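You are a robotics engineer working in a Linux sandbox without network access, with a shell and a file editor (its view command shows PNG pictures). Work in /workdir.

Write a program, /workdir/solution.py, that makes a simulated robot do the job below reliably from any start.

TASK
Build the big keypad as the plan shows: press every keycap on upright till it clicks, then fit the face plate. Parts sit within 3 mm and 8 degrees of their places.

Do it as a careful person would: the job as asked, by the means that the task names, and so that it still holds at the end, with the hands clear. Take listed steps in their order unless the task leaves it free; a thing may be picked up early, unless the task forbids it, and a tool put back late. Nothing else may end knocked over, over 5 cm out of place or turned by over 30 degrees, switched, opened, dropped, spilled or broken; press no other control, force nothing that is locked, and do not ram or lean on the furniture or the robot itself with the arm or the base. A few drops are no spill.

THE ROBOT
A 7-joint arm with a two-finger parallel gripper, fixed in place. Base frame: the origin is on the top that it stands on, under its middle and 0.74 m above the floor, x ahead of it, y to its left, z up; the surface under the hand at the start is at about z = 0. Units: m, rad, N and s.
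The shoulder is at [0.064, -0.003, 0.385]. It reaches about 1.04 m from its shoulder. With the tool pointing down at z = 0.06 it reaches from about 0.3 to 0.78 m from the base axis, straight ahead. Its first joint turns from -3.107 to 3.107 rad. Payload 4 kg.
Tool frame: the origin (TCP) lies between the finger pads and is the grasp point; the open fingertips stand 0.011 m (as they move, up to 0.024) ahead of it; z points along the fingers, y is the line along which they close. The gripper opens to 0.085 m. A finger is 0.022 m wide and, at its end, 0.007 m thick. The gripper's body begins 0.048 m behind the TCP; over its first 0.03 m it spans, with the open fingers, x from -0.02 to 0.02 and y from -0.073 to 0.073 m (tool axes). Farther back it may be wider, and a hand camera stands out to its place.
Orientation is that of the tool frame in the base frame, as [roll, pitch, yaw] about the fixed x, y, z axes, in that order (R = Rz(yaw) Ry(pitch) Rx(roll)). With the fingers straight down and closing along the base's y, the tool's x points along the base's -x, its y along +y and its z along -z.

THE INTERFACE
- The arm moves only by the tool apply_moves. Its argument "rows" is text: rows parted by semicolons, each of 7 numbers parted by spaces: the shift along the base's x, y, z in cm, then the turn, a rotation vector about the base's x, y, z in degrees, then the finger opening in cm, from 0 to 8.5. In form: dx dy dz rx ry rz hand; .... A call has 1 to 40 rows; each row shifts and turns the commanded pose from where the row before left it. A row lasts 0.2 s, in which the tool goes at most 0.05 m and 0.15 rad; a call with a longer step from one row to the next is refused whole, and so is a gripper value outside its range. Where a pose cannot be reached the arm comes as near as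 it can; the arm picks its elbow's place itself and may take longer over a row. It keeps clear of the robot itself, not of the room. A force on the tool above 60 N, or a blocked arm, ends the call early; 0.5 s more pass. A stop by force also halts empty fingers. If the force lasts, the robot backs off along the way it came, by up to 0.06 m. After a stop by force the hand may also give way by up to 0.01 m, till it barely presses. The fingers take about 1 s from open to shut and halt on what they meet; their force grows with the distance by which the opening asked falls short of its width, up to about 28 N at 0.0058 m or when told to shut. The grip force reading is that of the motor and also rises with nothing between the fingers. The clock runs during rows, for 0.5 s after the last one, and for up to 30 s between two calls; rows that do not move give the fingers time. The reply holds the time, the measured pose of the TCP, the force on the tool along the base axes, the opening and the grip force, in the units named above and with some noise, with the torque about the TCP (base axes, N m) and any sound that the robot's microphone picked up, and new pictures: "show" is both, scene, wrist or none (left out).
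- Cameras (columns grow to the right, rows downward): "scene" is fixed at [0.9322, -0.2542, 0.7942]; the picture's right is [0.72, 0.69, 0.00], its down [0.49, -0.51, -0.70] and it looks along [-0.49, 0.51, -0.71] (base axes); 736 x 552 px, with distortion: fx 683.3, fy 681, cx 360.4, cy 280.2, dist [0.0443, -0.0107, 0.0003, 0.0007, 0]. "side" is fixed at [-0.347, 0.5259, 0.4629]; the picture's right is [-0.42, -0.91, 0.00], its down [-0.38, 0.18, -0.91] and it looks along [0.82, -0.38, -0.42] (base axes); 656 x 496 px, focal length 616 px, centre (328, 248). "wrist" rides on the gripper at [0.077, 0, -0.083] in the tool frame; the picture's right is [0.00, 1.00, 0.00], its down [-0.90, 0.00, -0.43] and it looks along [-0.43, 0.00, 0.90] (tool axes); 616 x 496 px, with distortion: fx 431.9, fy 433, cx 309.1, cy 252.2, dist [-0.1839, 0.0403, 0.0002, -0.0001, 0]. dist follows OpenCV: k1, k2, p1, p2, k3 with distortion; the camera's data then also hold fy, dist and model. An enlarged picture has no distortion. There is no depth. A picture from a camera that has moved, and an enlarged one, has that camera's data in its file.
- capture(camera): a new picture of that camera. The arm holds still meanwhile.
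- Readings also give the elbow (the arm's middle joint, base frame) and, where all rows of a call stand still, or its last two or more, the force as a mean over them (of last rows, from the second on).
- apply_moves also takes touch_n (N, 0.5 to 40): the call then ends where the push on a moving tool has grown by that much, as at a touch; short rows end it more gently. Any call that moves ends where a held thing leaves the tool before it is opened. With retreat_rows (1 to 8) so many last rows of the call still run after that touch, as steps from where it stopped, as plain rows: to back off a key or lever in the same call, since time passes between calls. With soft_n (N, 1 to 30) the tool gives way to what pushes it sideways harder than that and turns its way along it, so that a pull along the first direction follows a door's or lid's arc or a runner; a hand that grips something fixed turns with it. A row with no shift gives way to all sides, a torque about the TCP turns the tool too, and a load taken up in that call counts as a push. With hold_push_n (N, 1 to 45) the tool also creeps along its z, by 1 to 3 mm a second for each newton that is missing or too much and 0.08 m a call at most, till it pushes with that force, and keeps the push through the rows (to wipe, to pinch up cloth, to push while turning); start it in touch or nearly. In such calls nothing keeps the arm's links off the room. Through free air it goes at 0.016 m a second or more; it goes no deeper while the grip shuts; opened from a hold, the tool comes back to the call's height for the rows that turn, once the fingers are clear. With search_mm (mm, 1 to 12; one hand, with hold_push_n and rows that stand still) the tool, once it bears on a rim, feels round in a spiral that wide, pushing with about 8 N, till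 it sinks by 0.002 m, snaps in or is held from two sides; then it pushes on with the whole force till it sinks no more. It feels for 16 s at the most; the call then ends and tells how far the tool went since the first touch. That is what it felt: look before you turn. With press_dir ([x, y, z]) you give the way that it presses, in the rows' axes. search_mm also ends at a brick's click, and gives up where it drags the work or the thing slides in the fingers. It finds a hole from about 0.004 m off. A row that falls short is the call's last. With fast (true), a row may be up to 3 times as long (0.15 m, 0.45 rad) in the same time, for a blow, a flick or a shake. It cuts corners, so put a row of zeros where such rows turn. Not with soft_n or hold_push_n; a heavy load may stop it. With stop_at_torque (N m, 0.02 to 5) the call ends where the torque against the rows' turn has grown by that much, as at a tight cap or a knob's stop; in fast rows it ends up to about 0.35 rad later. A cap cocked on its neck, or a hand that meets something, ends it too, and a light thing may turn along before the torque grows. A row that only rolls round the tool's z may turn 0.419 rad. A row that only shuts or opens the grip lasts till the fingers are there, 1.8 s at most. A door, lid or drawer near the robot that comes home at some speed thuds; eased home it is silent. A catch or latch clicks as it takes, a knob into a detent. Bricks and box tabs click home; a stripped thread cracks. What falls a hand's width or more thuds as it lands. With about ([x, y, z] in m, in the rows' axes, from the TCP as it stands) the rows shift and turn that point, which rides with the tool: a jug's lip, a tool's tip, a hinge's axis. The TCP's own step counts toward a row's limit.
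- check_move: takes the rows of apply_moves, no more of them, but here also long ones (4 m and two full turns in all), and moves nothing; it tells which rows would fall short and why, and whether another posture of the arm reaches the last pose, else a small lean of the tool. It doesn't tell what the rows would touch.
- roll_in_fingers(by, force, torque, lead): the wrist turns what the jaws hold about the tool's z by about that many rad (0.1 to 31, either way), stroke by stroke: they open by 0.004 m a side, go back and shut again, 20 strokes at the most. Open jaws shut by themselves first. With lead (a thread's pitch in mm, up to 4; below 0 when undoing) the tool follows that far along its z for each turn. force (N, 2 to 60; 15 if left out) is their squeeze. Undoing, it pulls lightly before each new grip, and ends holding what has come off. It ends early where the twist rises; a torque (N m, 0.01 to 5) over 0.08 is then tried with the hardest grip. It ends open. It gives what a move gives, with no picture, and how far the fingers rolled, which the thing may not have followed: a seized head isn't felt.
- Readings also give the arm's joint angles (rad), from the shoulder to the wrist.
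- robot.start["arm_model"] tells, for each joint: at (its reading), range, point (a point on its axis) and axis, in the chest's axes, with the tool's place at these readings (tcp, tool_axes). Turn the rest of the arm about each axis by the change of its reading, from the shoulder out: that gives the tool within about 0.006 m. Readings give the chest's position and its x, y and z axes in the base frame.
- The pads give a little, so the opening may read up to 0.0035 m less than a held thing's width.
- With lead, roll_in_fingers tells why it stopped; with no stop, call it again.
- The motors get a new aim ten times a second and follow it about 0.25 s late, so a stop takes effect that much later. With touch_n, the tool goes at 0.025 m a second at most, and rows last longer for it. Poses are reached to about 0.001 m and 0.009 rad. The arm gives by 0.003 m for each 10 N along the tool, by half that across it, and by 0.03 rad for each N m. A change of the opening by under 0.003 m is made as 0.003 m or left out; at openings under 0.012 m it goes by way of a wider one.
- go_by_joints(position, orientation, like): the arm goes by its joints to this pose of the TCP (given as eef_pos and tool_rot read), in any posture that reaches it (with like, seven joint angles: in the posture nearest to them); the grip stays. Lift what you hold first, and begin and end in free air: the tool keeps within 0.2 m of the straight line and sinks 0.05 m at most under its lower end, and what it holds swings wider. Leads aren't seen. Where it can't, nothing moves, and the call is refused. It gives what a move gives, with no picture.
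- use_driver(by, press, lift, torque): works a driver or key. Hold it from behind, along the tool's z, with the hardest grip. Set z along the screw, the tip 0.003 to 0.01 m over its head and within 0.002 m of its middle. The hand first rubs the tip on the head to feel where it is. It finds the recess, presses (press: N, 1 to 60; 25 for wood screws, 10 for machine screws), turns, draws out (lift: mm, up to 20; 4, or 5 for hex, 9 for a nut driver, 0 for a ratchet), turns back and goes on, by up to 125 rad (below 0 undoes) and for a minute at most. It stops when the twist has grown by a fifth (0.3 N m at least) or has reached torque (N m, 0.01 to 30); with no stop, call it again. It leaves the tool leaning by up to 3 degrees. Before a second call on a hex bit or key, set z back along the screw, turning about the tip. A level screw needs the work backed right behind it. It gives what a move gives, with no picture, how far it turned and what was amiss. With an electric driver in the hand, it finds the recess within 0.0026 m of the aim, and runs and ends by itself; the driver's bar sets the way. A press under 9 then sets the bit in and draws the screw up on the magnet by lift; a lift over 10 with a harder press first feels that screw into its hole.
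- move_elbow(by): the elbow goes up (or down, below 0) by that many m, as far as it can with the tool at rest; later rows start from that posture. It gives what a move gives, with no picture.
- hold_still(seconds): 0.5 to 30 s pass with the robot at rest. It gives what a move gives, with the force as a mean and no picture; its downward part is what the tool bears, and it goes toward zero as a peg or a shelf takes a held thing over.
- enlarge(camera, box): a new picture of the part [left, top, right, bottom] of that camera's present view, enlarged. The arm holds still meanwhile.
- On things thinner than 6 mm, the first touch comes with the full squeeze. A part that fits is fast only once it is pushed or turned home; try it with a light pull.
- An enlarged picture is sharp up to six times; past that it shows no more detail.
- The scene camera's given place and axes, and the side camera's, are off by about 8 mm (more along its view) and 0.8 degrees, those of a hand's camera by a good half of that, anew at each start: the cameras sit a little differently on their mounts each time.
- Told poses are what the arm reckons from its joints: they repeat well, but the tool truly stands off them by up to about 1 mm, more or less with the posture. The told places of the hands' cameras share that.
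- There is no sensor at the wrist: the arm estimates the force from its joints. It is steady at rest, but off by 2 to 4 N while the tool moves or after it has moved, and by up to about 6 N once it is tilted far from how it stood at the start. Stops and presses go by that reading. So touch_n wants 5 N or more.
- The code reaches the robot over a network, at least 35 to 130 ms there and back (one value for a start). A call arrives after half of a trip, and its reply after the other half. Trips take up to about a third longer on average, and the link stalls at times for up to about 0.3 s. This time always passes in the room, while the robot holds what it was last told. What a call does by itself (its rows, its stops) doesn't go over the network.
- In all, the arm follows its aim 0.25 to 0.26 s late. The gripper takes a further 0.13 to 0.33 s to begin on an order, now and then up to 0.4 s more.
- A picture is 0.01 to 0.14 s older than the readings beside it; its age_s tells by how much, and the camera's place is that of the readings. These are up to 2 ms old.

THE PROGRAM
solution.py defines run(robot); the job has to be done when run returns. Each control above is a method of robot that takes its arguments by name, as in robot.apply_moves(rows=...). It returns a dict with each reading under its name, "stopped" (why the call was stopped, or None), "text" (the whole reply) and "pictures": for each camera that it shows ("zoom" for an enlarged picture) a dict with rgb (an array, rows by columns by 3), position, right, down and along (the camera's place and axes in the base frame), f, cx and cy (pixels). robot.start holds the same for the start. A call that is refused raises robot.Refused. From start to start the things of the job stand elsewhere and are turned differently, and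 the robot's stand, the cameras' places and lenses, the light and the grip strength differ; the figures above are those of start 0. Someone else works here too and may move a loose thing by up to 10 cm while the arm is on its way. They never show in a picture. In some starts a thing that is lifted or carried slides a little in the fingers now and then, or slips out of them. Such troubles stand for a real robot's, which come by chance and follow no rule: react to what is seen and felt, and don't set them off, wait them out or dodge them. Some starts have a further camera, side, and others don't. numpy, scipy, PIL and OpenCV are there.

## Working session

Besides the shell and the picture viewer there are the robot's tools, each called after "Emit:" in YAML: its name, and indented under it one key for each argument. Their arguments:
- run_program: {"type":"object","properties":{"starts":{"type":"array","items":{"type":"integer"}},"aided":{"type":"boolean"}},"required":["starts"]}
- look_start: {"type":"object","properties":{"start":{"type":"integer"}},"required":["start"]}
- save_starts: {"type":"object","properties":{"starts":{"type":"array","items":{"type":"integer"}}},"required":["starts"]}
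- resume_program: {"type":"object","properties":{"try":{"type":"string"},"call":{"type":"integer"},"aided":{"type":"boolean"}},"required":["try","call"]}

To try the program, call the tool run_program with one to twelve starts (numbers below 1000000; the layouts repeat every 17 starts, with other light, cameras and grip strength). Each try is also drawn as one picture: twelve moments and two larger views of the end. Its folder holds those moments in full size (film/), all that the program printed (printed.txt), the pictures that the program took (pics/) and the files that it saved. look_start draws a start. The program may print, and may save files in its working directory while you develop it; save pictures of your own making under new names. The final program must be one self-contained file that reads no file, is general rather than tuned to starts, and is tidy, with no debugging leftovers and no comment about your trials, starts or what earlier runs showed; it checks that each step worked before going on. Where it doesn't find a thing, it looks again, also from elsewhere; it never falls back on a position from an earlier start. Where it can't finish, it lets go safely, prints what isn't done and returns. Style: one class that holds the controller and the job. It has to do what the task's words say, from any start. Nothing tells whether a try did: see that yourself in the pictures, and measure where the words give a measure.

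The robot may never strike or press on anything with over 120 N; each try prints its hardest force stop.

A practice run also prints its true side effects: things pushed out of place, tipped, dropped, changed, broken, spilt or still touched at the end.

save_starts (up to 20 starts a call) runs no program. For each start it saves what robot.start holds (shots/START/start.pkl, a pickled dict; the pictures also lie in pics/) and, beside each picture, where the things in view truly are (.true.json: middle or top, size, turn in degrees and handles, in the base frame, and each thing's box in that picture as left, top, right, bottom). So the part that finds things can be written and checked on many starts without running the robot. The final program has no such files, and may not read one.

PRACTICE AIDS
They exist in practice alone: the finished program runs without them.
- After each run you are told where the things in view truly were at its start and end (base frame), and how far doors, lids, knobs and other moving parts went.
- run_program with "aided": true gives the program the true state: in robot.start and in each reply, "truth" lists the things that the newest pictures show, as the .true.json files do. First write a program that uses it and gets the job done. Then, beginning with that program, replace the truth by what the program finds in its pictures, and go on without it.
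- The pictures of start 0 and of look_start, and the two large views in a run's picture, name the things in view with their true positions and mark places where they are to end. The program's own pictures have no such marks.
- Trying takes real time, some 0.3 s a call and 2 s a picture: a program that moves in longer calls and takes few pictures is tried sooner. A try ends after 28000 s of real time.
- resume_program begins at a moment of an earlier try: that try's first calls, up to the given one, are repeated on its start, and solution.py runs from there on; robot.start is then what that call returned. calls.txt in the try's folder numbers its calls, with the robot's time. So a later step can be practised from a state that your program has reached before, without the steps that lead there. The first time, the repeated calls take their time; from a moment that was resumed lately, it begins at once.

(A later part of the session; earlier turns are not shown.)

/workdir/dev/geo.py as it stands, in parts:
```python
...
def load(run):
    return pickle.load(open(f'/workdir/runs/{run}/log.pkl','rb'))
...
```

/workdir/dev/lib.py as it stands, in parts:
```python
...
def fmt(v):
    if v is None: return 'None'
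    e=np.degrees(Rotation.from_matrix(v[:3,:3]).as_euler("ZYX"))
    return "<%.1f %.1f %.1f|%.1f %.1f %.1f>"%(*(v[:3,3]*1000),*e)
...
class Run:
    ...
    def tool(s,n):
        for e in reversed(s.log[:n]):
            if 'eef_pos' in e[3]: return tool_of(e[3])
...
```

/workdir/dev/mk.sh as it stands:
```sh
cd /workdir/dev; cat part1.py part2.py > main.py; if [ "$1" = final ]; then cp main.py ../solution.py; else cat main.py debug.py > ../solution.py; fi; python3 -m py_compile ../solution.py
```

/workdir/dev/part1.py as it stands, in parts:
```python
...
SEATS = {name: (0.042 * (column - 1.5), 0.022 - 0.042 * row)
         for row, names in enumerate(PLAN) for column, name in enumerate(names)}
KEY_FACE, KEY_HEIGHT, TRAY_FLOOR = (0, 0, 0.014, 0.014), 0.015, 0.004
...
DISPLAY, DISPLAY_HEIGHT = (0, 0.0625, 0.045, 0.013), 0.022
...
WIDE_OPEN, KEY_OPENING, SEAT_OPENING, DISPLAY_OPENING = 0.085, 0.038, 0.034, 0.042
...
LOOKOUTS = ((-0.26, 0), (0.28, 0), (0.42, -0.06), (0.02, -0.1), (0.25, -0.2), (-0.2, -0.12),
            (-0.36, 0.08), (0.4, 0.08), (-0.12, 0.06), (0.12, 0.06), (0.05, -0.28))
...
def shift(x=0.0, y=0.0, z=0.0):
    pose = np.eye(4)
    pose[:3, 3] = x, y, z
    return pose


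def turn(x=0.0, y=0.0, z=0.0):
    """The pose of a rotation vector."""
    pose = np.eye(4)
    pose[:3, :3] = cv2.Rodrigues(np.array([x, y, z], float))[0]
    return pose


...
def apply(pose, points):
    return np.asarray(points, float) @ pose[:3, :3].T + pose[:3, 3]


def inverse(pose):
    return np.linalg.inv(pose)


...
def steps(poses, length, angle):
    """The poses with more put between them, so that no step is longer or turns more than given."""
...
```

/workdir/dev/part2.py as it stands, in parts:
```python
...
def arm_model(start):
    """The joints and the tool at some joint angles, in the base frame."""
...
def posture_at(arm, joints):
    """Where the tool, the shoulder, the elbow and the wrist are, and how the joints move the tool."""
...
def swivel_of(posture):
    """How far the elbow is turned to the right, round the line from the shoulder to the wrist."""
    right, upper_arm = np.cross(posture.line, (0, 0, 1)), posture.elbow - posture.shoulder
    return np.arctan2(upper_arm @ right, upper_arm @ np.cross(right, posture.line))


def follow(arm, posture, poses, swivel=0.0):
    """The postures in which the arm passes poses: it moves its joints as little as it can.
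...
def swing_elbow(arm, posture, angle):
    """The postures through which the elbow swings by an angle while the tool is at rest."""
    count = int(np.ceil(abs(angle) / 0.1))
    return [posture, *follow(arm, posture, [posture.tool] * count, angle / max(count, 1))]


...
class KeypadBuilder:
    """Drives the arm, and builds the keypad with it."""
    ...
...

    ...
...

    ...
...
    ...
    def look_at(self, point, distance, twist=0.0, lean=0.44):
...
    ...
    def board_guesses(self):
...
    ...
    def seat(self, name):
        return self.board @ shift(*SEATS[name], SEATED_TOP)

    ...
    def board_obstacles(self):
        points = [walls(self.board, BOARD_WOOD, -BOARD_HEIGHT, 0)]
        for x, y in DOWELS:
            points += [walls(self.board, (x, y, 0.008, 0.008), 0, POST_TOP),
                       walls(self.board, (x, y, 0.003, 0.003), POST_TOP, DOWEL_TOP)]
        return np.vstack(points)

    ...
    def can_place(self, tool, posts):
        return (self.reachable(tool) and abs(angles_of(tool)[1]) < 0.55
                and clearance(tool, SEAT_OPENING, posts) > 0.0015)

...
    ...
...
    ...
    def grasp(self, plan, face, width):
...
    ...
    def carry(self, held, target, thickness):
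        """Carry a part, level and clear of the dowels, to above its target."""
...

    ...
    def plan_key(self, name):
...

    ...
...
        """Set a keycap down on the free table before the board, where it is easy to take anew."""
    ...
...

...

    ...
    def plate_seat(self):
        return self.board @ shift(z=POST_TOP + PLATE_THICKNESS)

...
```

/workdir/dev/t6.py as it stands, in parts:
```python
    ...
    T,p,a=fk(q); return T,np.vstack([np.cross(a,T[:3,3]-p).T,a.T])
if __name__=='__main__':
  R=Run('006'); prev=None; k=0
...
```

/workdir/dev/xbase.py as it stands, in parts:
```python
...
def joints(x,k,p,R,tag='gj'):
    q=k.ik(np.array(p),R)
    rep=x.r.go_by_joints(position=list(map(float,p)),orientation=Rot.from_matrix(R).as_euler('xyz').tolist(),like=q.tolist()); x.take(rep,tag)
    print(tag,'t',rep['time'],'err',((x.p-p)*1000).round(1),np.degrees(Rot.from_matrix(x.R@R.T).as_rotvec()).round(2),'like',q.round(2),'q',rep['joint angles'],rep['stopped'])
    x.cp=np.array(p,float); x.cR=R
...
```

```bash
        return not reply.get("stopped")

    def rows(self, path):
        numbers = [[*(100 * move), *np.degrees(rotation), 100 * self.opening]
                   for move, rotation in map(difference, path, path[1:])]
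        return ";".join(" ".join(f"{number:.4f}" for number in row) for row in numbers)

    def move(self, poses, step=0.047, **options):
        """Go straight from pose to pose; tells whether the arm got through unstopped."""
        path = steps([self.tool, *poses], step, 0.145)
        return all(self.note(self.robot.apply_moves(rows=self.rows(path[first:first + 41]), **options))
                   for first in range(0, len(path) - 1, 40))

    def lift(self, height):
        return self.move([shift(z=height) @ self.tool], step=0.015)

    def settle(self, target):
        """Take out what the arm is left short of a pose; tells whether it is about there."""
        for _ in range(2):
            if close_to(self.tool, target, 0.001, 0.012) or not self.move([target, target]):
                break
        return close_to(self.tool, target, 0.003, 0.03)

    def set_opening(self, opening):
        self.opening = opening
        self.move([self.tool])

    def holding(self):
        return self.opening == 0 and self.reading["gripper_width"] > 0.003

    def holds(self, width):
        return self.holding() and width - 0.004 < self.reading["gripper_width"] < width + 0.002

    def push_down(self, force, **options):
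        """Press straight down with a force for a moment."""
        self.note(self.robot.apply_moves(rows=self.rows([self.tool] * 6), hold_push_n=force,
                                         press_dir=[0, 0, -1], **options))

    def azimuth(self, point):
        return np.arctan2(point[1] - self.shoulder[1], point[0] - self.shoulder[0])

    def wrist_of(self, tool):
        return apply(tool, (0, 0, -self.hand_length))

    def twist_of(self, tool):
        """About how far the last joint is from the middle of its range."""
        return wrap(angles_of(tool)[0] - self.azimuth(self.wrist_of(tool)) - 0.5 * self.elbow_side())

    def reachable(self, tool):
        """Whether the wrist is neither too near the shoulder nor too far from it."""
        span = np.linalg.norm(self.wrist_of(tool) - self.shoulder)
        return 0.265 < span < self.upper_arm + self.forearm - 0.012

    def elbow_side(self):
        """1 if the front of the bench lies to the right of the arm, else -1."""
        return np.sign(np.cross(self.bench[:3, 3] - self.shoulder, self.bench[:3, 1])[2])

    def posture(self):
        return posture_at(self.arm, np.array(self.reading["joint angles"]))

    def room(self, posture):
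        """The margins of a posture: elbow swung out, over the table, off the shelves and the stops."""
        _, y, z = apply(inverse(self.bench), np.linspace(posture.elbow, posture.wrist, 9)).T
        shelves = np.hypot(np.maximum(SHELF_FRONT - y, 0), np.maximum(SHELF_HEIGHT - z, 0)).min()
        stops = np.minimum(posture.joints - self.arm.limits[:, 0], self.arm.limits[:, 1] - posture.joints)
        return np.r_[self.elbow_side() * swivel_of(posture) - 0.35, z[0] - 0.22, shelves - ARM_ROOM, stops - 0.04]

    def route(self, end, height, long_way, timing):
        """Poses that swing round the shoulder to the end, no lower than height on the way.

        The hand turns the short or the long way round, within the part of the way that timing names.
        """
        def polar(tool):
            heading, lean, roll = angles_of(tool)
            x, y, z = tool[:3, 3]
            azimuth = self.azimuth((x, y))
            radius = np.linalg.norm((x, y) - self.shoulder[:2])
            return np.array([azimuth, radius, max(z, height), heading - azimuth, lean, roll])

        if apart(self.tool, end) < 0.01 and close_to(self.tool, end, 0.1, 0.15):
            return [end]
        first = polar(self.tool)
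        change = wrap(polar(end) - first)
        change[3] -= long_way * 2 * np.pi * np.sign(change[3])
        count = 2 + int(max(apart(self.tool, end) / 0.038, np.abs(change[3:]).max() / 0.27))
        poses = []
        for part in np.linspace(0, 1, min(count, 24)):
            parts = np.repeat([part, np.interp(part, timing, (0, 1))], 3)
            azimuth, radius, z, twist, lean, roll = first + change * parts
            x, y = self.shoulder[:2] + radius * np.array([np.cos(azimuth), np.sin(azimuth)])
            poses.append(shift(x, y, z) @ attitude(azimuth + twist, lean, roll))
        return poses + [end]

    def plan_travel(self, end, height, then):
        """By how much the elbow has to rise first, and the routes on which the arm then has room."""
        posture = self.posture()
        least = np.minimum(self.room(posture), 0) - 0.002
        swings = (0, 0.3, -0.3, 0.6, -0.6, 0.9, -0.9, 1.2)
        if self.elbow_side() * swivel_of(posture) < 0.25:
            swings, least[0] = [0], -np.inf
        for long_way in (False, True):
            routes = [self.route(end, height, long_way, timing) for timing in ((0, 1), (0.5, 1), (0, 0.5))]
            paths = [steps([self.tool, *poses, *then], 0.06, 0.3) for poses in routes]
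            for swing in swings:
                swung = swing_elbow(self.arm, posture, self.elbow_side() * swing)
                roomy = [poses for poses, path in zip(routes, paths) if all(map(self.reachable, path[1:]))
                         and all(np.all(self.room(passed) >= least)
                                 for passed in chain(swung, follow(self.arm, swung[-1], path)))]
                if roomy:
                    return swung[-1].elbow[2] - posture.elbow[2], roomy
        return 0, []

    def travel(self, end, height=0.1, then=()):
        """Bring the tool over the things on the table to a pose, if it can go on from there as told."""
        for _ in range(4):
            rise, routes = self.plan_travel(end, height, then)
            if not rise:
                for poses in routes:
                    if "would fall short" not in self.robot.check_move(rows=self.rows([self.tool, *poses, *then])):
                        return self.move(poses + [end])
                break
            if not self.note(self.robot.move_elbow(by=float(rise))):
                break
        return False

    def take_up_stance(self):
        """Go to free air before the board, and swing the elbow out to the front of the bench."""
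        point = apply(self.bench, (0, -0.17, 0.22))
        if not self.travel(shift(*point) @ attitude(self.azimuth(point), 0), 0.15):
            return
        posture = self.posture()
        if self.elbow_side() * swivel_of(posture) < 0.5:
            like = swing_elbow(self.arm, posture, 0.7 * self.elbow_side() - swivel_of(posture))[-1].joints
            self.note(self.robot.go_by_joints(position=self.reading["eef_pos"],
                                              orientation=self.reading["tool_rot"], like=like.tolist()))

    # ------------------------------------------------------------ looking

    def picture(self):
        return make_view(self.robot.capture(camera="wrist")["pictures"]["wrist"], self.mount)

    def close_up(self, pose, half):
        """An enlarged picture of what lies within half of a pose."""
        self.lens.camera = self.tool @ self.camera_on_tool @ self.mount
        pixels = project(self.lens, apply(pose, grid(half, half).reshape(-1, 3)))
        corners = np.clip([pixels.min(0), pixels.max(0)], 0, self.lens.size).astype(int)
        if np.any(corners[1] - corners[0] < 40):
            return self.picture()
        reply = self.robot.enlarge(camera="wrist", box=corners.ravel().tolist())
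        return make_view(reply["pictures"]["zoom"], self.mount)

    def aim(self, point, distance, twist, lean):
        """The tool's pose at which the hand's camera has a point in the middle of its picture."""
        tool = attitude(self.azimuth(point) + twist, lean)
        return shift(*(point - apply(tool @ self.camera_on_tool, (0, 0, distance)))) @ tool

    def look_at(self, point, distance, twist=0.0, lean=0.44):
        """A picture of a point, from as near to the wished attitude as the arm can get, or None."""
        changes = sorted(product(np.arange(-1.2, 1.3, 0.4), np.arange(-0.6, 0.5, 0.15)),
                         key=lambda change: 0.4 * abs(change[0]) + abs(change[1]))
        poses = [self.aim(np.asarray(point), distance, twist + more_twist, lean + more_lean)
                 for more_twist, more_lean in changes]
        if not self.holding():
            self.opening = WIDE_OPEN
        if any(map(self.travel, list(filter(self.reachable, poses))[:5])):
            return self.picture()
        self.take_up_stance()
        return None

    def board_guesses(self):
        """Poses at which the fixed cameras see something like the board, then some beside those."""
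        for camera in ("scene", "side"):
            if camera in self.robot.start["pictures"]:
                view = make_view(self.robot.capture(camera=camera)["pictures"][camera])
                yield match_pattern(view, (*self.shoulder[:2], BOARD_HEIGHT), 0.7, greenness, board_pattern)
        for angle in (0.5, -1.0, -0.5):
            yield shift(*self.shoulder) @ turn(z=angle) @ shift(*-self.shoulder) @ self.bench

    def find_board(self):
        """Find the board, and learn from it how the hand's camera sits."""
        for self.bench in self.board_guesses():
            self.take_up_stance()
            view = self.look_at(self.bench[:3, 3], 0.3)
            board = view and see_board(view, self.bench[:3, 3], 0.2)
            if board is not None:
                if not close_to(board, self.bench, 0.15, 0.6):
                    self.bench = board
                if self.calibrate(board):
                    return True
        return False

    def calibrate(self, board):
        """Fit the board's pose and the camera's mount to views from all round; tells whether they agree."""
        middle = apply(board, (*CIRCUIT[:2], 0))
        views, boards = [], []
        for twist, lean in ((0, 0.5), (0, -0.2), (-1.5, 0.15), (0, 0.15), (1.5, 0.15)):
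            view = self.look_at(middle, 0.22, twist, lean)
            seen = view and see_board(view, board[:3, 3], 0.06)
            if seen is not None:
                views.append(view)
                boards.append(seen)
        if len(views) < 3:
            return False
        traces = [trace_edges(view, seen, circuit_edges(view, seen), greenness, 0.0015)
                  for view, seen in zip(views, boards)]

        def errors(amounts):
            mount, pose = nudge(self.mount, amounts[:6]), nudge(boards[0], amounts[6:], LEVEL_AXES)
            return np.concatenate([edge_errors(trace, view.told @ mount, pose)
                                   for view, trace in zip(views, traces)])

        amounts = least_squares(errors, np.zeros(10), loss="soft_l1", f_scale=0.0004, x_scale=0.001).x
        if np.median(np.abs(errors(amounts))) > 0.0006:
            return False
        self.mount, self.board = nudge(self.mount, amounts[:6]), nudge(boards[0], amounts[6:], LEVEL_AXES)
        return True

    def track_board(self, view):
        """Correct the board's pose by a picture; tells whether the board is seen about where it was."""
        board = fit_board(view, self.board, (0.005, 0.003, 0.0015), FLAT_AXES)
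        if board is not None:
            self.board = board
        return board is not None

    def find_board_again(self):
        """Look at the whole board from above and note where it is now; tells whether it was seen."""
        for distance, twist in ((0.26, 0.0), (0.34, 0.8), (0.34, -0.8)):
            view = self.look_at(apply(self.board, (*CIRCUIT[:2], 0)), distance, twist)
            if view and self.track_board(view):
                return True
            board = view and see_board(view, self.board[:3, 3], 0.16, self.seated)
            if board is not None:
                self.board = levelled(board, self.board[2, 3])
                return self.track_board(view)
        return False

    def table_height(self):
        return self.board[2, 3] - BOARD_HEIGHT

    def seat(self, name):
        return self.board @ shift(*SEATS[name], SEATED_TOP)

    def note_keys(self, keys):
        """Add readings to the stock of loose keycaps, unless better ones gainsay them."""
        known = [key for key in self.keys.values() if all(key.name != new.name for new in keys)
                 or any(key.name == new.name and apart(key.pose, new.pose) < 0.005 for new in keys)]
        self.keys = {key.name: key for key in distinct(known + keys) if key.name not in self.seated}

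    def take_stock(self, view):
        """Note the loose keycaps and the plate that a picture shows."""
        lying = self.table_height() + TRAY_FLOOR
        centre = meet_plane(view.camera[:3, 3], view.camera[:3, 2], lying + KEY_HEIGHT)
        keys = see_keys(view, shift(*centre), 0.34)
        if apart(self.board, shift(*centre)) < 0.2:
            keys += see_keys(view, self.board @ shift(z=SEATED_TOP), 0.11)
        self.note_keys(distinct(keys))
        if self.plate is None:
            self.plate = see_plate(view, (*centre[:2], lying + PLATE_THICKNESS), 0.2)

    def survey(self, found, first=None):
        """Look from one place after another, beginning at first, till found() is true."""
        places = [apply(self.board, (x, y, 0)) for x, y in LOOKOUTS]
        if first is not None:
            places = sorted(places + [first[:3, 3]], key=lambda place: apart(shift(*place), first))
        for twist, (x, y, _) in product((0.0, 1.0), places):
            if found():
                break
            view = self.look_at((x, y, self.table_height() + KEY_HEIGHT), 0.3, twist)
            if view:
                self.take_stock(view)
        return found()

    # ------------------------------------------------------------ grasping

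    def board_obstacles(self):
        points = [walls(self.board, BOARD_WOOD, -BOARD_HEIGHT, 0)]
        for x, y in DOWELS:
            points += [walls(self.board, (x, y, 0.008, 0.008), 0, POST_TOP),
                       walls(self.board, (x, y, 0.003, 0.003), POST_TOP, DOWEL_TOP)]
        return np.vstack(points)

    def obstacles(self, name=None):
        """Points on all that is known to stand on the table, but for the named part."""
        faces = [key.pose for key in self.keys.values() if key.name != name] + list(map(self.seat, self.seated))
        points = [self.board_obstacles()] + [walls(face, KEY_FACE, -KEY_HEIGHT, 0) for face in faces]
        if self.plate is not None and name != "plate":
            points += [walls(self.plate, PLATE, -PLATE_THICKNESS, 0), walls(self.plate, DISPLAY, 0, DISPLAY_HEIGHT)]
        return np.vstack(points)

    def can_place(self, tool, posts):
        return (self.reachable(tool) and abs(angles_of(tool)[1]) < 0.55
                and clearance(tool, SEAT_OPENING, posts) > 0.0015)

    def plan_grasps(self, name, face, seat, sides, depths, opening):
        """Ways to take a part by the block under a face, so as to set it on its seat; easiest first."""
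        obstacles, posts = self.obstacles(name), self.board_obstacles()
        obstacles = obstacles[np.argsort(np.linalg.norm(obstacles - face[:3, 3], axis=1))[:2500]]
        failures = [grasp for grasp in self.failed_grasps if apart(grasp.face, face) < 0.008]
        plans = []
        for side, lean, depth in product(sides, np.radians(np.arange(-35, 56, 5)), depths):
            grip = pinch(side * np.pi / 2, lean, depth)
            grasp, placed = face @ grip, seat @ grip
            if not all(map(self.reachable, [grasp] + way_out(grasp))):
                continue
            cost = (abs(lean) + 0.08 * abs(self.twist_of(grasp)) + 60 * (depths[0] - depth)
                    + (0.06 * abs(self.twist_of(placed)) if self.can_place(placed, posts) else 0.5)
                    + 150 * max(0, 0.004 - clearance(grasp, opening, obstacles))
                    + sum(1.0 for failure in failures if failure.side % 2 == side % 2)
                    + sum(0.5 for failure in failures if failure.side == side and abs(failure.lean - lean) < 0.1))
            plans.append(SimpleNamespace(face=face, side=side, lean=lean, depth=depth, grip=grip, cost=cost))
        return sorted(plans, key=lambda plan: plan.cost)

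    def approach(self, plans, opening):
        """Go to the ready pose of the first plan that the arm can follow with some play; gives it."""
        self.opening = opening
        for plan in plans[:80]:
            grasp = plan.face @ plan.grip
            raised, ready = way_out(grasp)
            play = [shift(x, y) @ grasp for x, y in product((-0.002, 0.002), repeat=2)]
            if self.travel(ready, then=[raised, *play]):
                return plan
        self.take_up_stance()
        return None

    def grasp(self, plan, face, width):
        """Come down on a part from the ready pose, take it and lift it; gives its pose in the hand."""
        grasp = face @ plan.grip
        raised, ready = way_out(grasp)
        if self.move([ready, raised, raised], step=0.015, touch_n=FIRM_TOUCH) and self.settle(raised):
            if not self.move([grasp], step=0.004, touch_n=TOUCH):
                self.lift(0.0007)
            if fingertip_height(inverse(face) @ self.tool) < -0.0045:
                opening = self.opening
                self.set_opening(0.0)
                if self.holds(width):
                    held = inverse(self.tool) @ face
                    if self.move(way_out(self.tool), step=0.02) and self.holds(width):
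                        return held
                    self.put_down_here()
                    return None
                self.set_opening(max(opening, self.reading["gripper_width"] + 0.004))
        self.failed_grasps.append(plan)
        self.move(way_out(self.tool))
        return None

    def put_down_here(self):
        """Lower whatever the fingers hold till it rests on something, let go and draw back."""
        self.move([self.tool])
        if self.holding():
            drop = fingertip_height(self.tool) - self.table_height() + 0.003
            if not self.move([shift(z=-drop) @ self.tool], step=0.004, touch_n=TOUCH):
                self.lift(0.0005)
            self.set_opening(min(self.reading["gripper_width"] + 0.008, WIDE_OPEN))
            self.move(way_out(self.tool))

    def carry(self, held, target, thickness):
        """Carry a part, level and clear of the dowels, to above its target."""
        end = levelled(target, self.board[2, 3] + CARRY_HEIGHT + thickness) @ inverse(held)
        return self.travel(end, end[2, 3], then=[target @ inverse(held)]) and self.holding()

    # ------------------------------------------------------------ the keycaps

    def plan_key(self, name):
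        return self.plan_grasps(name, self.keys[name].pose, self.seat(name), range(4), (0.0105, 0.007), KEY_OPENING)

    def pick_key(self, name):
        """Look closely at a keycap and take it; gives its pose in the hand, or None."""
        plan = self.approach(self.plan_key(name), KEY_OPENING)
        if not plan:
            return None
        key = self.keys.pop(name)
        self.last_seen = key.pose
        face = measure_key(self.close_up(key.pose, 0.032), name, key.pose, ALL_AXES)
        if face is None:
            return None
        key.pose = levelled(face) if tilt_of(face) < 0.1 else face
        held = close_to(key.pose, plan.face, 0.012, 0.15) and self.grasp(plan, key.pose, 2 * KEY_FACE[2])
        if held is None or held is False:
            self.keys[name] = key
            return None
        return held

    def measure_held_key(self, name, held):
        """Where a keycap now sits in the fingers, between which it can only slide and swivel."""
        expected = self.tool @ held
        across = np.abs(held[1, :2]).argmax()
        face = measure_key(self.close_up(expected, 0.028), name, expected, [0, 1, 2, 3 + across])
        return None if face is None else inverse(self.tool) @ face

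    def hover_over_stem(self, name, held):
        """Carry a keycap to its stem and look at both; gives its pose in the hand, or None."""
        for _ in range(2):
            if not self.can_place(self.seat(name) @ inverse(held), self.board_obstacles()):
                return None
            if not self.carry(held, self.seat(name), KEY_HEIGHT):
                return None
            if self.track_board(self.picture()):
                break
            if not self.find_board_again():
                return None
        else:
            if not self.carry(held, self.seat(name), KEY_HEIGHT):
                return None
        return self.measure_held_key(name, held)

    def slip_onto_stem(self, name, held, feel):
        """Lower a keycap till its stem is in it, feeling round for it if told; tells whether it is."""
        home = self.seat(name) @ inverse(held)
        over_stem = shift(z=STEM_TOP + KEY_HEIGHT - SEATED_TOP + 0.004) @ home
        if not (self.move([shift(z=0.022) @ over_stem, over_stem, over_stem], step=0.012, touch_n=FIRM_TOUCH)
                and self.settle(over_stem)):
            return False
        self.move([shift(z=-0.007) @ home], step=0.002, touch_n=FIRM_TOUCH)
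        if feel and self.tool[2, 3] - home[2, 3] > 0.0055:
            self.push_down(FIRM_TOUCH, search_mm=4)
        return self.clicked or -0.003 < self.tool[2, 3] - home[2, 3] < 0.0035

    def press_home(self, name):
        """Press a keycap with the shut fingertips till it clicks; tells whether it is home."""
        on_face = shift(*self.seat(name)[:3, 3]) @ attitude(angles_of(self.tool)[0], 0) @ shift(z=-FINGERTIP)
        self.opening = 0.0
        self.move([shift(z=0.02) @ on_face])
        self.set_opening(0.0)
        self.move([shift(z=-0.007) @ on_face], step=0.004, touch_n=TOUCH)
        if abs(self.tool[2, 3] - on_face[2, 3]) < 0.004:
            for force in PUSHES:
                if not self.clicked:
                    self.push_down(force)
        self.lift(0.05)
        return self.clicked

    def press_on(self, name, held):
        """Put the held keycap on its stem and press it home; tells whether it clicked."""
        for attempt in range(4):
            measured = self.hover_over_stem(name, held)
            if measured is None:
                break
            held = measured
            home = self.seat(name) @ inverse(held)
            if not self.can_place(home, self.board_obstacles()) or fingertip_height(home) < self.board[2, 3] + 0.004:
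                break
            self.clicked = False
            if self.slip_onto_stem(name, held, feel=attempt >= 2):
                self.last_seen = self.seat(name)
                self.set_opening(SEAT_OPENING)
                self.lift(0.03)
                return self.clicked or self.press_home(name)
            self.lift(0.02)
        self.set_aside(name, held)
        return False

    def set_aside(self, name, held):
        """Set a keycap down on the free table before the board, where it is easy to take anew."""
        self.move([self.tool])
        obstacles = self.obstacles()
        for y, x in product((-0.17, -0.23), (0.08, 0.0, 0.16, -0.06)):
            spot = levelled(self.board @ shift(x, y), self.table_height() + KEY_HEIGHT)
            if self.holding() and np.linalg.norm(obstacles[:, :2] - spot[:2, 3], axis=1).min() > 0.055:
                if self.carry(held, spot, KEY_HEIGHT):
                    self.keys[name] = SimpleNamespace(name=name, pose=spot, score=0)
                    break
        self.last_seen = self.tool @ held
        self.put_down_here()

    def check_keys(self):
        """Look at the board; gives the names of the keycaps that are seen upright on their stems."""
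        good = set()
        for twist in (0.0, 0.8, -0.8):
            view = len(good) < len(SEATS) and self.look_at(apply(self.board, (*CIRCUIT[:2], 0)), 0.23, twist)
            if view and (self.track_board(view) or self.find_board_again()):
                view = self.close_up(self.board @ shift(*CIRCUIT[:2], SEATED_TOP), 0.085)
                for name in set(SEATS) - good:
                    pose, score = fit_key(view, name, self.seat(name), LEVEL_AXES, edge_reach=0.0012)
                    if score > 0 and close_to(pose, self.seat(name), 0.003, 0.1):
                        good.add(name)
        return good

    def next_key(self, names):
        """The keycap to take next: one that lies in the way on the board, or else the easiest."""
        def cost(name):
            astray = inside(apply(inverse(self.board), self.keys[name].pose[:3, 3]), BOARD_WOOD)
            return min([plan.cost for plan in self.plan_key(name)], default=9) - 2 * astray

        return min(names, key=cost)

    def mount_keys(self):
        """Press all keycaps on; tells whether all are seen on their stems in the end."""
        tries = dict.fromkeys(SEATS, 0)
        while True:
            if len(self.seated) == len(SEATS):
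                self.seated = self.check_keys()
            wanted = [name for name in SEATS if name not in self.seated and tries[name] < 8]
            if not wanted:
                return len(self.seated) == len(SEATS)
            if not self.survey(lambda: all(name in self.keys for name in wanted), self.last_seen):
                for name in wanted:
                    tries[name] += 0 if name in self.keys else 4
                wanted = [name for name in wanted if name in self.keys]
            if wanted:
                name = self.next_key(wanted)
                tries[name] += 1
                held = self.pick_key(name)
                if held is not None and self.press_on(name, held):
                    self.seated.add(name)

    # ------------------------------------------------------------ the face plate

    def plate_seat(self):
        return self.board @ shift(z=POST_TOP + PLATE_THICKNESS)

    def look_at_plate(self, expected):
        """Look at the plate from above; gives its pose, or None if it isn't about there."""
        view = self.look_at(expected[:3, 3], 0.26)
        return view and see_plate(view, expected[:3, 3], 0.12)

    def measure_plate(self, expected):
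        """The plate's exact pose, from close by, or None if it isn't about where it is expected."""
        return fit_plate(self.picture(), expected, 0.15)

    def pick_plate(self):
        """Take the plate by its display; gives its pose in the hand, or None."""
        display = shift(*DISPLAY[:2], DISPLAY_HEIGHT)
        plans = self.plan_grasps("plate", self.plate @ display, self.plate_seat() @ display, (0, 2), (0.018,),
                                 DISPLAY_OPENING)
        plan = self.approach(plans, DISPLAY_OPENING)
        plate = plan and self.measure_plate(self.plate)
        held = None if plate is None else self.grasp(plan, plate @ display, 2 * DISPLAY[3])
        return None if held is None else held @ inverse(display)

    def lay_plate(self, held):
        """Carry the plate over the dowels and lower it onto them."""
        seat = self.plate_seat()
        over_dowels = shift(z=DOWEL_TOP - POST_TOP + 0.005) @ seat
        for _ in range(4):
            if not self.carry(held, seat, PLATE_THICKNESS + 0.008):
                break
            for _ in range(3):
                plate = self.measure_plate(self.tool @ held)
                if plate is None or close_to(plate, over_dowels, 0.001, 0.008):
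                    break
                held = inverse(self.tool) @ plate
                self.move([over_dowels @ inverse(held)] * 2, step=0.006, touch_n=FIRM_TOUCH)
            if plate is None:
                break
            self.move([shift(z=seat[2, 3] - plate[2, 3] - 0.002) @ self.tool], step=0.002, touch_n=TOUCH)
            plate = self.measure_plate(self.tool @ held)
            if plate is not None and close_to(plate, seat, 0.0025, 0.025):
                self.set_opening(DISPLAY_OPENING)
                self.move(way_out(self.tool), step=0.015)
                return
            self.lift(0.03)
        self.put_down_here()

    def mount_plate(self):
        """Fit the face plate; tells whether it is seen in its place in the end."""
        for _ in range(8):
            last_seen = self.plate
            self.plate = None if last_seen is None else self.look_at_plate(last_seen)
            if not self.survey(lambda: self.plate is not None, last_seen):
                return False
            if close_to(self.plate, self.plate_seat(), 0.002, 0.015):
                return True
            held = self.pick_plate()
            if held is not None:
                self.lay_plate(held)
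                self.plate = levelled(self.tool @ held, self.plate_seat()[2, 3])
        return False

    # ------------------------------------------------------------ the job

    def build(self):
        """Do the job; gives what is left undone, or None."""
        if not self.find_board():
            return "the switch board was not found, so nothing is built"
        if not self.mount_keys():
            missing = ", ".join(name for name in SEATS if name not in self.seated)
            return f"keycaps {missing} are not on, so the face plate is not fitted either"
        if not self.mount_plate():
            return "all keycaps are on, but the face plate is not fitted"
        return None


def run(robot):
    builder = KeypadBuilder(robot)
    undone = builder.build()
    print(f"Not done: {undone}." if undone else "The keypad is built.")
EOF
python3 - <<'EOF'
s=open('/workdir/dev/part1.py').read()
s=s.replace("ALL_AXES, LEVEL_AXES = [0, 1, 2, 3, 4, 5], [0, 1, 2, 5]","ALL_AXES, LEVEL_AXES, FLAT_AXES = [0, 1, 2, 3, 4, 5], [0, 1, 2, 5], [0, 1, 5]")
s=s.replace("def fit_board(view, board, reaches):","def fit_board(view, board, reaches, axes):").replace("greenness, LEVEL_AXES, reaches)","greenness, axes, reaches)").replace("(0.008, 0.005, 0.003, 0.0015))","(0.008, 0.005, 0.003, 0.0015), LEVEL_AXES)")
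open('/workdir/dev/part1.py','w').write(s)
s=open('/workdir/dev/debug.py').read()
s=s.replace('''            if "time" in rep: self.t = rep["time"]
''','''            if "time" in rep: self.t = rep["time"]
            if self.t > LIMIT: raise SystemError("time limit")
''').replace("_plain_run = run\n","_plain_run = run\nLIMIT = 1000\n")
s=s.replace('"calibrate take_stock first_passable grasp put_down_here set_aside measure_held_key press_on pick_key check_keys look_at_plate measure_plate pick_plate lay_plate straighten_arm look_closely find_toppled right_key thumb_press recheck_board"','"calibrate take_stock approach grasp put_down_here set_aside measure_held_key press_on pick_key check_keys look_at_plate measure_plate pick_plate lay_plate take_up_stance track_board find_board_again slip_onto_stem press_home right_key"')
s=s.replace('''n + _fmt(p) for n, p in a[0].keys.items()''','''_fmt(p) for n, p in a[0].keys.items()''')
s=s.replace('''        if name == "take_stock"''','''        if name == "track_board": print("      BOARD", _fmt(a[0].board))
        if name == "take_stock"''')
s=s.replace('''    except Exception: _tb.print_exc(); raise''','''    except Exception: print(_tb.format_exc()[-1500:]); raise''')
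open('/workdir/dev/debug.py','w').write(s)
EOF
sh mk.sh; cat t1.py | head -30; python3 -c "
import json;print(json.load(open('/workdir/shots/1/pics/000_scene.true.json'))[:2])"
```

```text
from main import *
import pickle,json,time,glob
from geo import load
for i in range(17):
    s=pickle.load(open(f'../shots/{i}/start.pkl','rb'))
    v=make_view(s['pictures']['wrist']); c=meet_plane(v.camera[:3,3],v.camera[:3,2],0.018)
    t0=time.time(); ks=see_keys(v,shift(*c),0.34); t1=time.time()
    g=[match_pattern(make_view(s['pictures'][c]),(0.06,0,BOARD_HEIGHT),0.7,greenness,board_pattern)[:2,3].round(2) for c in('scene','side')]
    print(i,f'{t1-t0:.1f} {time.time()-t1:.1f}',*g,' '.join(f'{k.name}:{k.score:.2f}' for k in ks))Traceback (most recent call last):
  File "<string>", line 2, in <module>
    import json;print(json.load(open('/workdir/shots/1/pics/000_scene.true.json'))[:2])
                      ~~~~~~~~~~~~~~~~~~~~~~~~~~~~~~~~~~~~~~~~~~~~~~~~~~~~~~~~~~~~^^^^
KeyError: slice(None, 2, None)
```

```bash
cd /workdir/dev; python3 -c "
import json;d=json.load(open('/workdir/shots/1/pics/000_scene.true.json'));print(str(d)[:700])"; cat > kin.py <<'EOF'
from lib import *
import time
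def truth(i):
    out={}
    for f in glob.glob(f'/workdir/shots/{i}/pics/*.true.json'):
        for t in json.load(open(f))['things']:
            if 'middle' in t: out[(t['name'],tuple(t['middle']))]=t
    return list(out.values())
class Fake:
    class Refused(Exception): pass
    def __init__(s,i):
        s.start=pickle.load(open(f'/workdir/shots/{i}/start.pkl','rb')); s.arm=arm_model(s.start)
        s.p=posture_at(s.arm,np.array(s.start['joint angles'])); s.t=0; s.worst=9; s.swings=0; s.w=0.085; s.checks=0; s.lim=9
        T=truth(i); b=[t for t in T if t['name']=='switch board'][0]
        s.board=shift(*b['middle'][:2],0.0285)@turn(z=np.radians(b['turn'])); s.T=T
    def watch(s,p):
        _,y,z=apply(inverse(s.board),np.vstack([np.linspace(p.elbow,p.wrist,15),np.linspace(p.elbow,p.shoulder,9)])).T
        d=np.hypot(np.maximum(0.055-y,0),np.maximum(0.652-z,0)).min()
        s.lim=min(s.lim,np.minimum(p.joints-s.arm.limits[:,0],s.arm.limits[:,1]-p.joints).min())
        if s.t==0: s.first=d
        s.worst=min(s.worst,d)
    def reply(s):
        return {'eef_pos':s.p.tool[:3,3].tolist(),'tool_rot':Rotation.from_matrix(s.p.tool[:3,:3]).as_euler('xyz').tolist(),'joint angles':s.p.joints.tolist(),'stopped':None,'gripper_width':s.w}
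    def path(s,rows):
        T=s.p.tool; out=[]
        for row in rows.split(';'):
            r=np.array(row.split(),float); T=shift(*(T[:3,3]+r[:3]/100))@turn(*np.radians(r[3:6]))@shift(*-T[:3,3])@T; out.append(T)
        s.w=max(r[6]/100,0.028); assert len(out)<=40,len(out); return out
    def apply_moves(s,rows,**k):
        s.watch(s.p); P=s.path(rows)
        for p in follow(s.arm,s.p,steps([s.p.tool]+P,0.03,0.08)): s.p=p; s.watch(p)
        s.t+=0.6+0.2*len(P); return s.reply()
    def check_move(s,rows):
        s.checks+=1; P=s.path(rows); return {}
    def move_elbow(s,by):
        z=s.p.elbow[2]+by; s.swings+=1; sg=np.sign(swivel_of(s.p))*-np.sign(by)
        for _ in range(100):
            if (s.p.elbow[2]-z)*by>=0 or (by>0 and abs(swivel_of(s.p))<0.2): break
            s.p=swing_elbow(s.arm,s.p,0.03*sg)[-1]; s.watch(s.p)
        s.t+=2; return s.reply()
    def go_by_joints(s,position,orientation,like):
        s.dev=0
        for q in np.linspace(s.p.joints,like,20): p=posture_at(s.arm,q); s.watch(p); s.dev=max(s.dev,np.linalg.norm(p.tool[:3,3]-position))
        s.p=p; s.t+=4; return s.reply()
    def capture(s,camera): return {'pictures':s.start['pictures']}
if __name__=='__main__':
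  for i in map(int,sys.argv[1:] or range(17)):
    t0=time.process_time(); F=Fake(i); b=KeypadBuilder(F); b.bench=next(b.board_guesses()); err=fmt(inverse(F.board)@b.bench); b.take_up_stance()
    b.board=F.board; log=['stance %.2f t%.0f'%(swivel_of(b.posture()),F.t)]
    for tw,le in((0, 0.5), (0, -0.2), (-1.5, 0.15), (0, 0.15), (1.5, 0.15)):
        if not b.look_at(apply(b.board,(0,-0.02,0)),0.22,tw,le): log.append('nolook')
    for x,y in LOOKOUTS[:3]:
        if not b.look_at(apply(b.board,(x,y,-0.013)),0.3): log.append('nolook%s'%x)
    log.append('t%.0f sw%d'%(F.t,F.swings))
    ks=[t for t in F.T if 'keycap' in t['name'] and 'tray' not in t['name']]
    for n,t in zip(SEATS,ks): b.keys[n]=SimpleNamespace(name=n,score=0,pose=shift(*t['middle'])@shift(z=0.0075)@turn(z=np.radians(t['turn'])))
    t=[t for t in F.T if t['name']=='face plate'][0]; b.plate=shift(*t['middle'][:2],t['middle'][2]-0.009)@turn(z=np.radians(t['turn']))
    while b.keys:
        n=b.next_key(list(b.keys)); pl=b.approach(b.plan_key(n),KEY_OPENING); k=b.keys.pop(n)
        if not pl: log.append('NOAPPROACH'+fmt(k.pose)); continue
        held=b.grasp(pl,k.pose,0.028); d=b.can_place(b.seat(n)@inverse(held),b.board_obstacles())
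        if d and not b.carry(held,b.seat(n),KEY_HEIGHT): log.append('NOCARRY')
        if not d:
            b.set_aside(n,held); 
            if n not in b.keys: log.append('NOASIDE')
        else: b.seated.add(n)
        if pl.lean or pl.cost>0.4 : log.append('%d/%.0f/%.1f%s'%(pl.side,np.degrees(pl.lean),pl.cost,'' if d else '*'))
    D=shift(*DISPLAY[:2],DISPLAY_HEIGHT); pl=b.approach(b.plan_grasps('plate',b.plate@D,b.plate_seat()@D,(0,2),(0.018,),DISPLAY_OPENING),DISPLAY_OPENING)
    log.append('plate %d/%.0f/%.1f'%(pl.side,np.degrees(pl.lean),pl.cost) if pl else 'NOPLATE')
    print(i,err,len(ks),'shelf %.3f/%.3f lim %.2f dev %.2f swings %d t %.0f cpu %.0f'%(F.first,F.worst,F.lim,getattr(F,'dev',0),F.swings,F.t,time.process_time()-t0),' '.join(log),flush=True)
EOF
timeout 300 python3 kin.py 0 1
```

```text
{'time_s': 0.0, 'things': [{'name': 'face plate', 'centre': [0.328, -0.67, 0.018], 'size': [0.208, 0.18, 0.027], 'yaw': -89.0, 'tilt': 0, 'foot_top_z': [0.004, 0.031], 'box': [374, 307, 573, 462]}, {'name': 'number keycap', 'centre': [0.239, -0.04, 0.012], 'size': [0.028, 0.028, 0.015], 'yaw': -82.0, 'tilt': 0, 'foot_top_z': [0.004, 0.019], 'box': [139, 207, 162, 226]}, {'name': 'clear keycap', 'centre': [0.239, -0.1, 0.012], 'size': [0.028, 0.028, 0.015], 'yaw': -95.0, 'tilt': 0, 'foot_top_z': [0.004, 0.019], 'box': [160, 221, 183, 241]}, {'name': 'number keycap', 'centre': [0.239, -0.16, 0.012], 'size': [0.028, 0.028, 0.015], 'yaw': -6.0, 'tilt': 0, 'foot_top_z': [0.004, 0.019], 'box': [18Traceback (most recent call last):
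  File "/workdir/dev/kin.py", line 48, in <module>
    t0=time.process_time(); F=Fake(i); b=KeypadBuilder(F); b.bench=next(b.board_guesses()); err=fmt(inverse(F.board)@b.bench); b.take_up_stance()
                              ~~~~^^^
  File "/workdir/dev/kin.py", line 14, in __init__
    T=truth(i); b=[t for t in T if t['name']=='switch board'][0]
                  ~~~~~~~~~~~~~~~~~~~~~~~~~~~~~~~~~~~~~~~~~~~^^^
IndexError: list index out of range
```

```bash
cd /workdir/dev; python3 - <<'EOF'
s=open('kin.py').read()
s=s.replace("if 'middle' in t: out[(t['name'],tuple(t['middle']))]=t","if 'centre' in t: t['middle']=t['centre']; t['turn']=t.get('yaw',0); out[(t['name'],tuple(t['middle']))]=t")
s=s.replace("t['middle'][2]-0.009)","t['foot_top_z'][0]+0.005)")
open('kin.py','w').write(s)
EOF
(timeout 550 python3 kin.py 0 1 2 3 4 5 6 7 > k1.txt 2>&1 &) ; timeout 550 python3 kin.py 8 9 10 11 12 13 14 15 16 > k2.txt 2>&1; sleep 3; cat k1.txt k2.txt
```

```text
0 <-3.1 2.9 0.0|0.0 0.0 0.0> 12 shelf 0.204/0.037 lim 0.11 dev 0.09 swings 1 t 184 cpu 32 stance 0.72 t9 t36 sw1 1/-5/0.1 1/-5/0.1 3/10/0.4 plate 0/10/0.3
Traceback (most recent call last):
  File "/workdir/dev/kin.py", line 48, in <module>
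    t0=time.process_time(); F=Fake(i); b=KeypadBuilder(F); b.bench=next(b.board_guesses()); err=fmt(inverse(F.board)@b.bench); b.take_up_stance()
                              ~~~~^^^
  File "/workdir/dev/kin.py", line 14, in __init__
    T=truth(i); b=[t for t in T if t['name']=='switch board'][0]
                  ~~~~~~~~~~~~~~~~~~~~~~~~~~~~~~~~~~~~~~~~~~~^^^
IndexError: list index out of range
8 <-18.0 0.2 0.0|0.0 0.0 0.0> 12 shelf 0.219/0.061 lim 0.11 dev 0.08 swings 2 t 187 cpu 34 stance 0.72 t11 t37 sw1 1/-5/0.1 1/-5/0.1 0/15/0.4 plate 0/10/0.3
9 <-3.0 8.9 0.0|0.0 0.0 0.0> 12 shelf 0.235/0.096 lim 0.11 dev 0.01 swings 3 t 190 cpu 31 stance 0.71 t12 t38 sw2 1/-5/0.1 1/-5/0.1 1/5/0.2 3/15/0.5 plate 0/15/0.4
10 <15.0 17.9 0.0|0.0 0.0 0.0> 12 shelf 0.141/0.089 lim 0.11 dev 0.00 swings 2 t 186 cpu 30 stance 0.67 t7 t33 sw2 1/-5/0.1 1/-5/0.1 1/15/0.6 plate 0/10/0.3
11 <3.0 -14.9 0.0|0.0 0.0 0.0> 12 shelf 0.264/0.105 lim 0.13 dev 0.04 swings 1 t 190 cpu 35 stance 0.73 t10 t37 sw1 1/-5/0.1 1/-5/0.1 2/5/0.3 0/-20/0.5 plate 0/10/0.3
12 <6.0 2.9 0.0|0.0 0.0 0.0> 12 shelf 0.206/0.096 lim 0.11 dev 0.08 swings 2 t 190 cpu 31 stance 0.72 t11 t37 sw1 1/-5/0.1 1/-5/0.1 0/25/0.6 plate 0/15/0.4
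13 <10.1 -12.0 0.0|0.0 0.0 0.0> 12 shelf 0.113/0.113 lim 0.13 dev 0.01 swings 2 t 214 cpu 31 stance 0.71 t13 t41 sw2 1/-5/0.1 0/10/0.3 1/35/1.2* plate 0/20/0.5
Traceback (most recent call last):
  File "/workdir/dev/kin.py", line 48, in <module>
    t0=time.process_time(); F=Fake(i); b=KeypadBuilder(F); b.bench=next(b.board_guesses()); err=fmt(inverse(F.board)@b.bench); b.take_up_stance()
                              ~~~~^^^
  File "/workdir/dev/kin.py", line 14, in __init__
    T=truth(i); b=[t for t in T if t['name']=='switch board'][0]
                  ~~~~~~~~~~~~~~~~~~~~~~~~~~~~~~~~~~~~~~~~~~~^^^
IndexError: list index out of range
```

```bash
cd /workdir/dev; python3 - <<'EOF'
import json,glob
for i in (1,14):
  for f in glob.glob(f'/workdir/shots/{i}/pics/*.true.json'):
    print(i,f[-16:],[{k:v for k,v in t.items() if k!='box'} for t in json.load(open(f))['things'] if 'keycap' not in t['name'] and 'plate' not in t['name']][:4])
EOF
```

```text
1 _wrist.true.json []
1 0_side.true.json []
1 _scene.true.json []
14 _wrist.true.json []
14 0_side.true.json []
14 _scene.true.json []
```

```bash
cd /workdir/dev; python3 - <<'EOF'
s=open('kin.py').read()
s=s.replace("""T=truth(i); b=[t for t in T if t['name']=='switch board'][0]
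        s.board=shift(*b['middle'][:2],0.0285)@turn(z=np.radians(b['turn'])); s.T=T""","""T=truth(i); b=([t for t in T if t['name']=='switch board']+[dict(middle=(0.27,-0.40),turn=-90) if i==1 else dict(middle=(0.45,0.27),turn=0)])[0]
        s.board=shift(*b['middle'][:2],0.0285)@turn(z=np.radians(b['turn'])); s.T=T; s.watch(s.p); s.first=s.worst""")
s=s.replace("        if s.t==0: s.first=d\n","")
open('kin.py','w').write(s)
EOF
(timeout 550 python3 kin.py 0 1 2 3 4 5  > k1.txt 2>&1 &) ; timeout 550 python3 kin.py 6 7 8 14 15 16 > k2.txt 2>&1; sleep 10; cat k1.txt k2.txt
```

```text
0 <-3.1 2.9 0.0|0.0 0.0 0.0> 12 shelf 0.037/0.037 lim 0.11 dev 0.09 swings 1 t 184 cpu 32 stance 0.72 t9 t36 sw1 1/-5/0.1 1/-5/0.1 3/10/0.4 plate 0/10/0.3
1 <-21.9 0.0 0.0|-2.0 0.0 0.0> 12 shelf 0.307/0.132 lim 0.10 dev 0.03 swings 2 t 189 cpu 26 stance 0.73 t8 t33 sw1 1/-5/0.2 0/-10/0.2 1/-15/0.3 1/-15/0.3 3/10/0.4 plate 0/10/0.3
2 <0.0 -18.0 0.0|0.0 0.0 0.0> 12 shelf 0.091/0.091 lim 0.11 dev 0.07 swings 1 t 186 cpu 28 stance 0.72 t11 t38 sw1 1/-5/0.1 1/-5/0.1 3/10/0.4 plate 0/15/0.4
3 <-11.8 5.9 0.0|0.0 0.0 0.0> 12 shelf 0.132/0.086 lim 0.12 dev 0.00 swings 3 t 187 cpu 34 stance 0.63 t8 t34 sw2 1/-5/0.1 1/-5/0.1 2/5/0.2 0/15/0.3 plate 0/15/0.4
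4 <-27.0 6.1 0.0|0.0 0.0 0.0> 12 shelf 0.175/0.158 lim 0.11 dev 0.00 swings 4 t 192 cpu 35 stance 0.55 t10 t36 sw3 1/-5/0.1 1/-5/0.1 0/15/0.4 plate 0/10/0.3
5 <18.0 -5.9 0.0|0.0 0.0 0.0> 12 shelf 0.031/0.031 lim 0.11 dev 0.07 swings 1 t 190 cpu 32 stance 0.72 t11 t38 sw1 1/-5/0.1 1/-5/0.1 2/30/0.7 plate 0/15/0.4
6 <-5.9 -9.1 0.0|0.0 0.0 0.0> 12 shelf 0.315/0.102 lim 0.11 dev 0.01 swings 3 t 190 cpu 30 stance 0.71 t12 t39 sw2 1/-5/0.1 1/-5/0.1 3/20/0.5 plate 0/15/0.4
7 <-0.1 -18.2 0.0|0.0 0.0 0.0> 12 shelf 0.088/0.088 lim 0.11 dev 0.07 swings 1 t 194 cpu 34 stance 0.72 t11 t38 sw1 1/-5/0.1 1/-5/0.1 3/10/0.4 plate 0/15/0.4
8 <-18.0 0.2 0.0|0.0 0.0 0.0> 12 shelf 0.061/0.061 lim 0.11 dev 0.08 swings 2 t 187 cpu 36 stance 0.72 t11 t37 sw1 1/-5/0.1 1/-5/0.1 0/15/0.4 plate 0/10/0.3
14 <6.0 -5.8 0.0|0.0 0.0 0.0> 12 shelf 0.269/0.098 lim 0.11 dev 0.04 swings 2 t 190 cpu 26 stance 0.73 t12 t38 sw1 1/-5/0.1 1/-5/0.1 3/30/0.7 plate 0/10/0.3
15 <0.0 6.0 0.0|0.0 0.0 0.0> 12 shelf 0.038/0.038 lim -0.02 dev 0.09 swings 4 t 219 cpu 24 stance 0.71 t11 t37 sw1 1/-5/0.1 1/-5/0.1 3/5/0.3 1/20/0.7 2/45/1.3* plate 0/10/0.3
16 <-5.9 -9.1 0.0|0.0 0.0 0.0> 12 shelf 0.314/0.104 lim 0.11 dev 0.03 swings 1 t 190 cpu 30 stance 0.72 t12 t39 sw1 1/-5/0.1 1/-5/0.1 3/15/0.5 plate 0/15/0.4
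```

```bash
cd /workdir/dev; sh mk.sh
```

```text
(no output)
```

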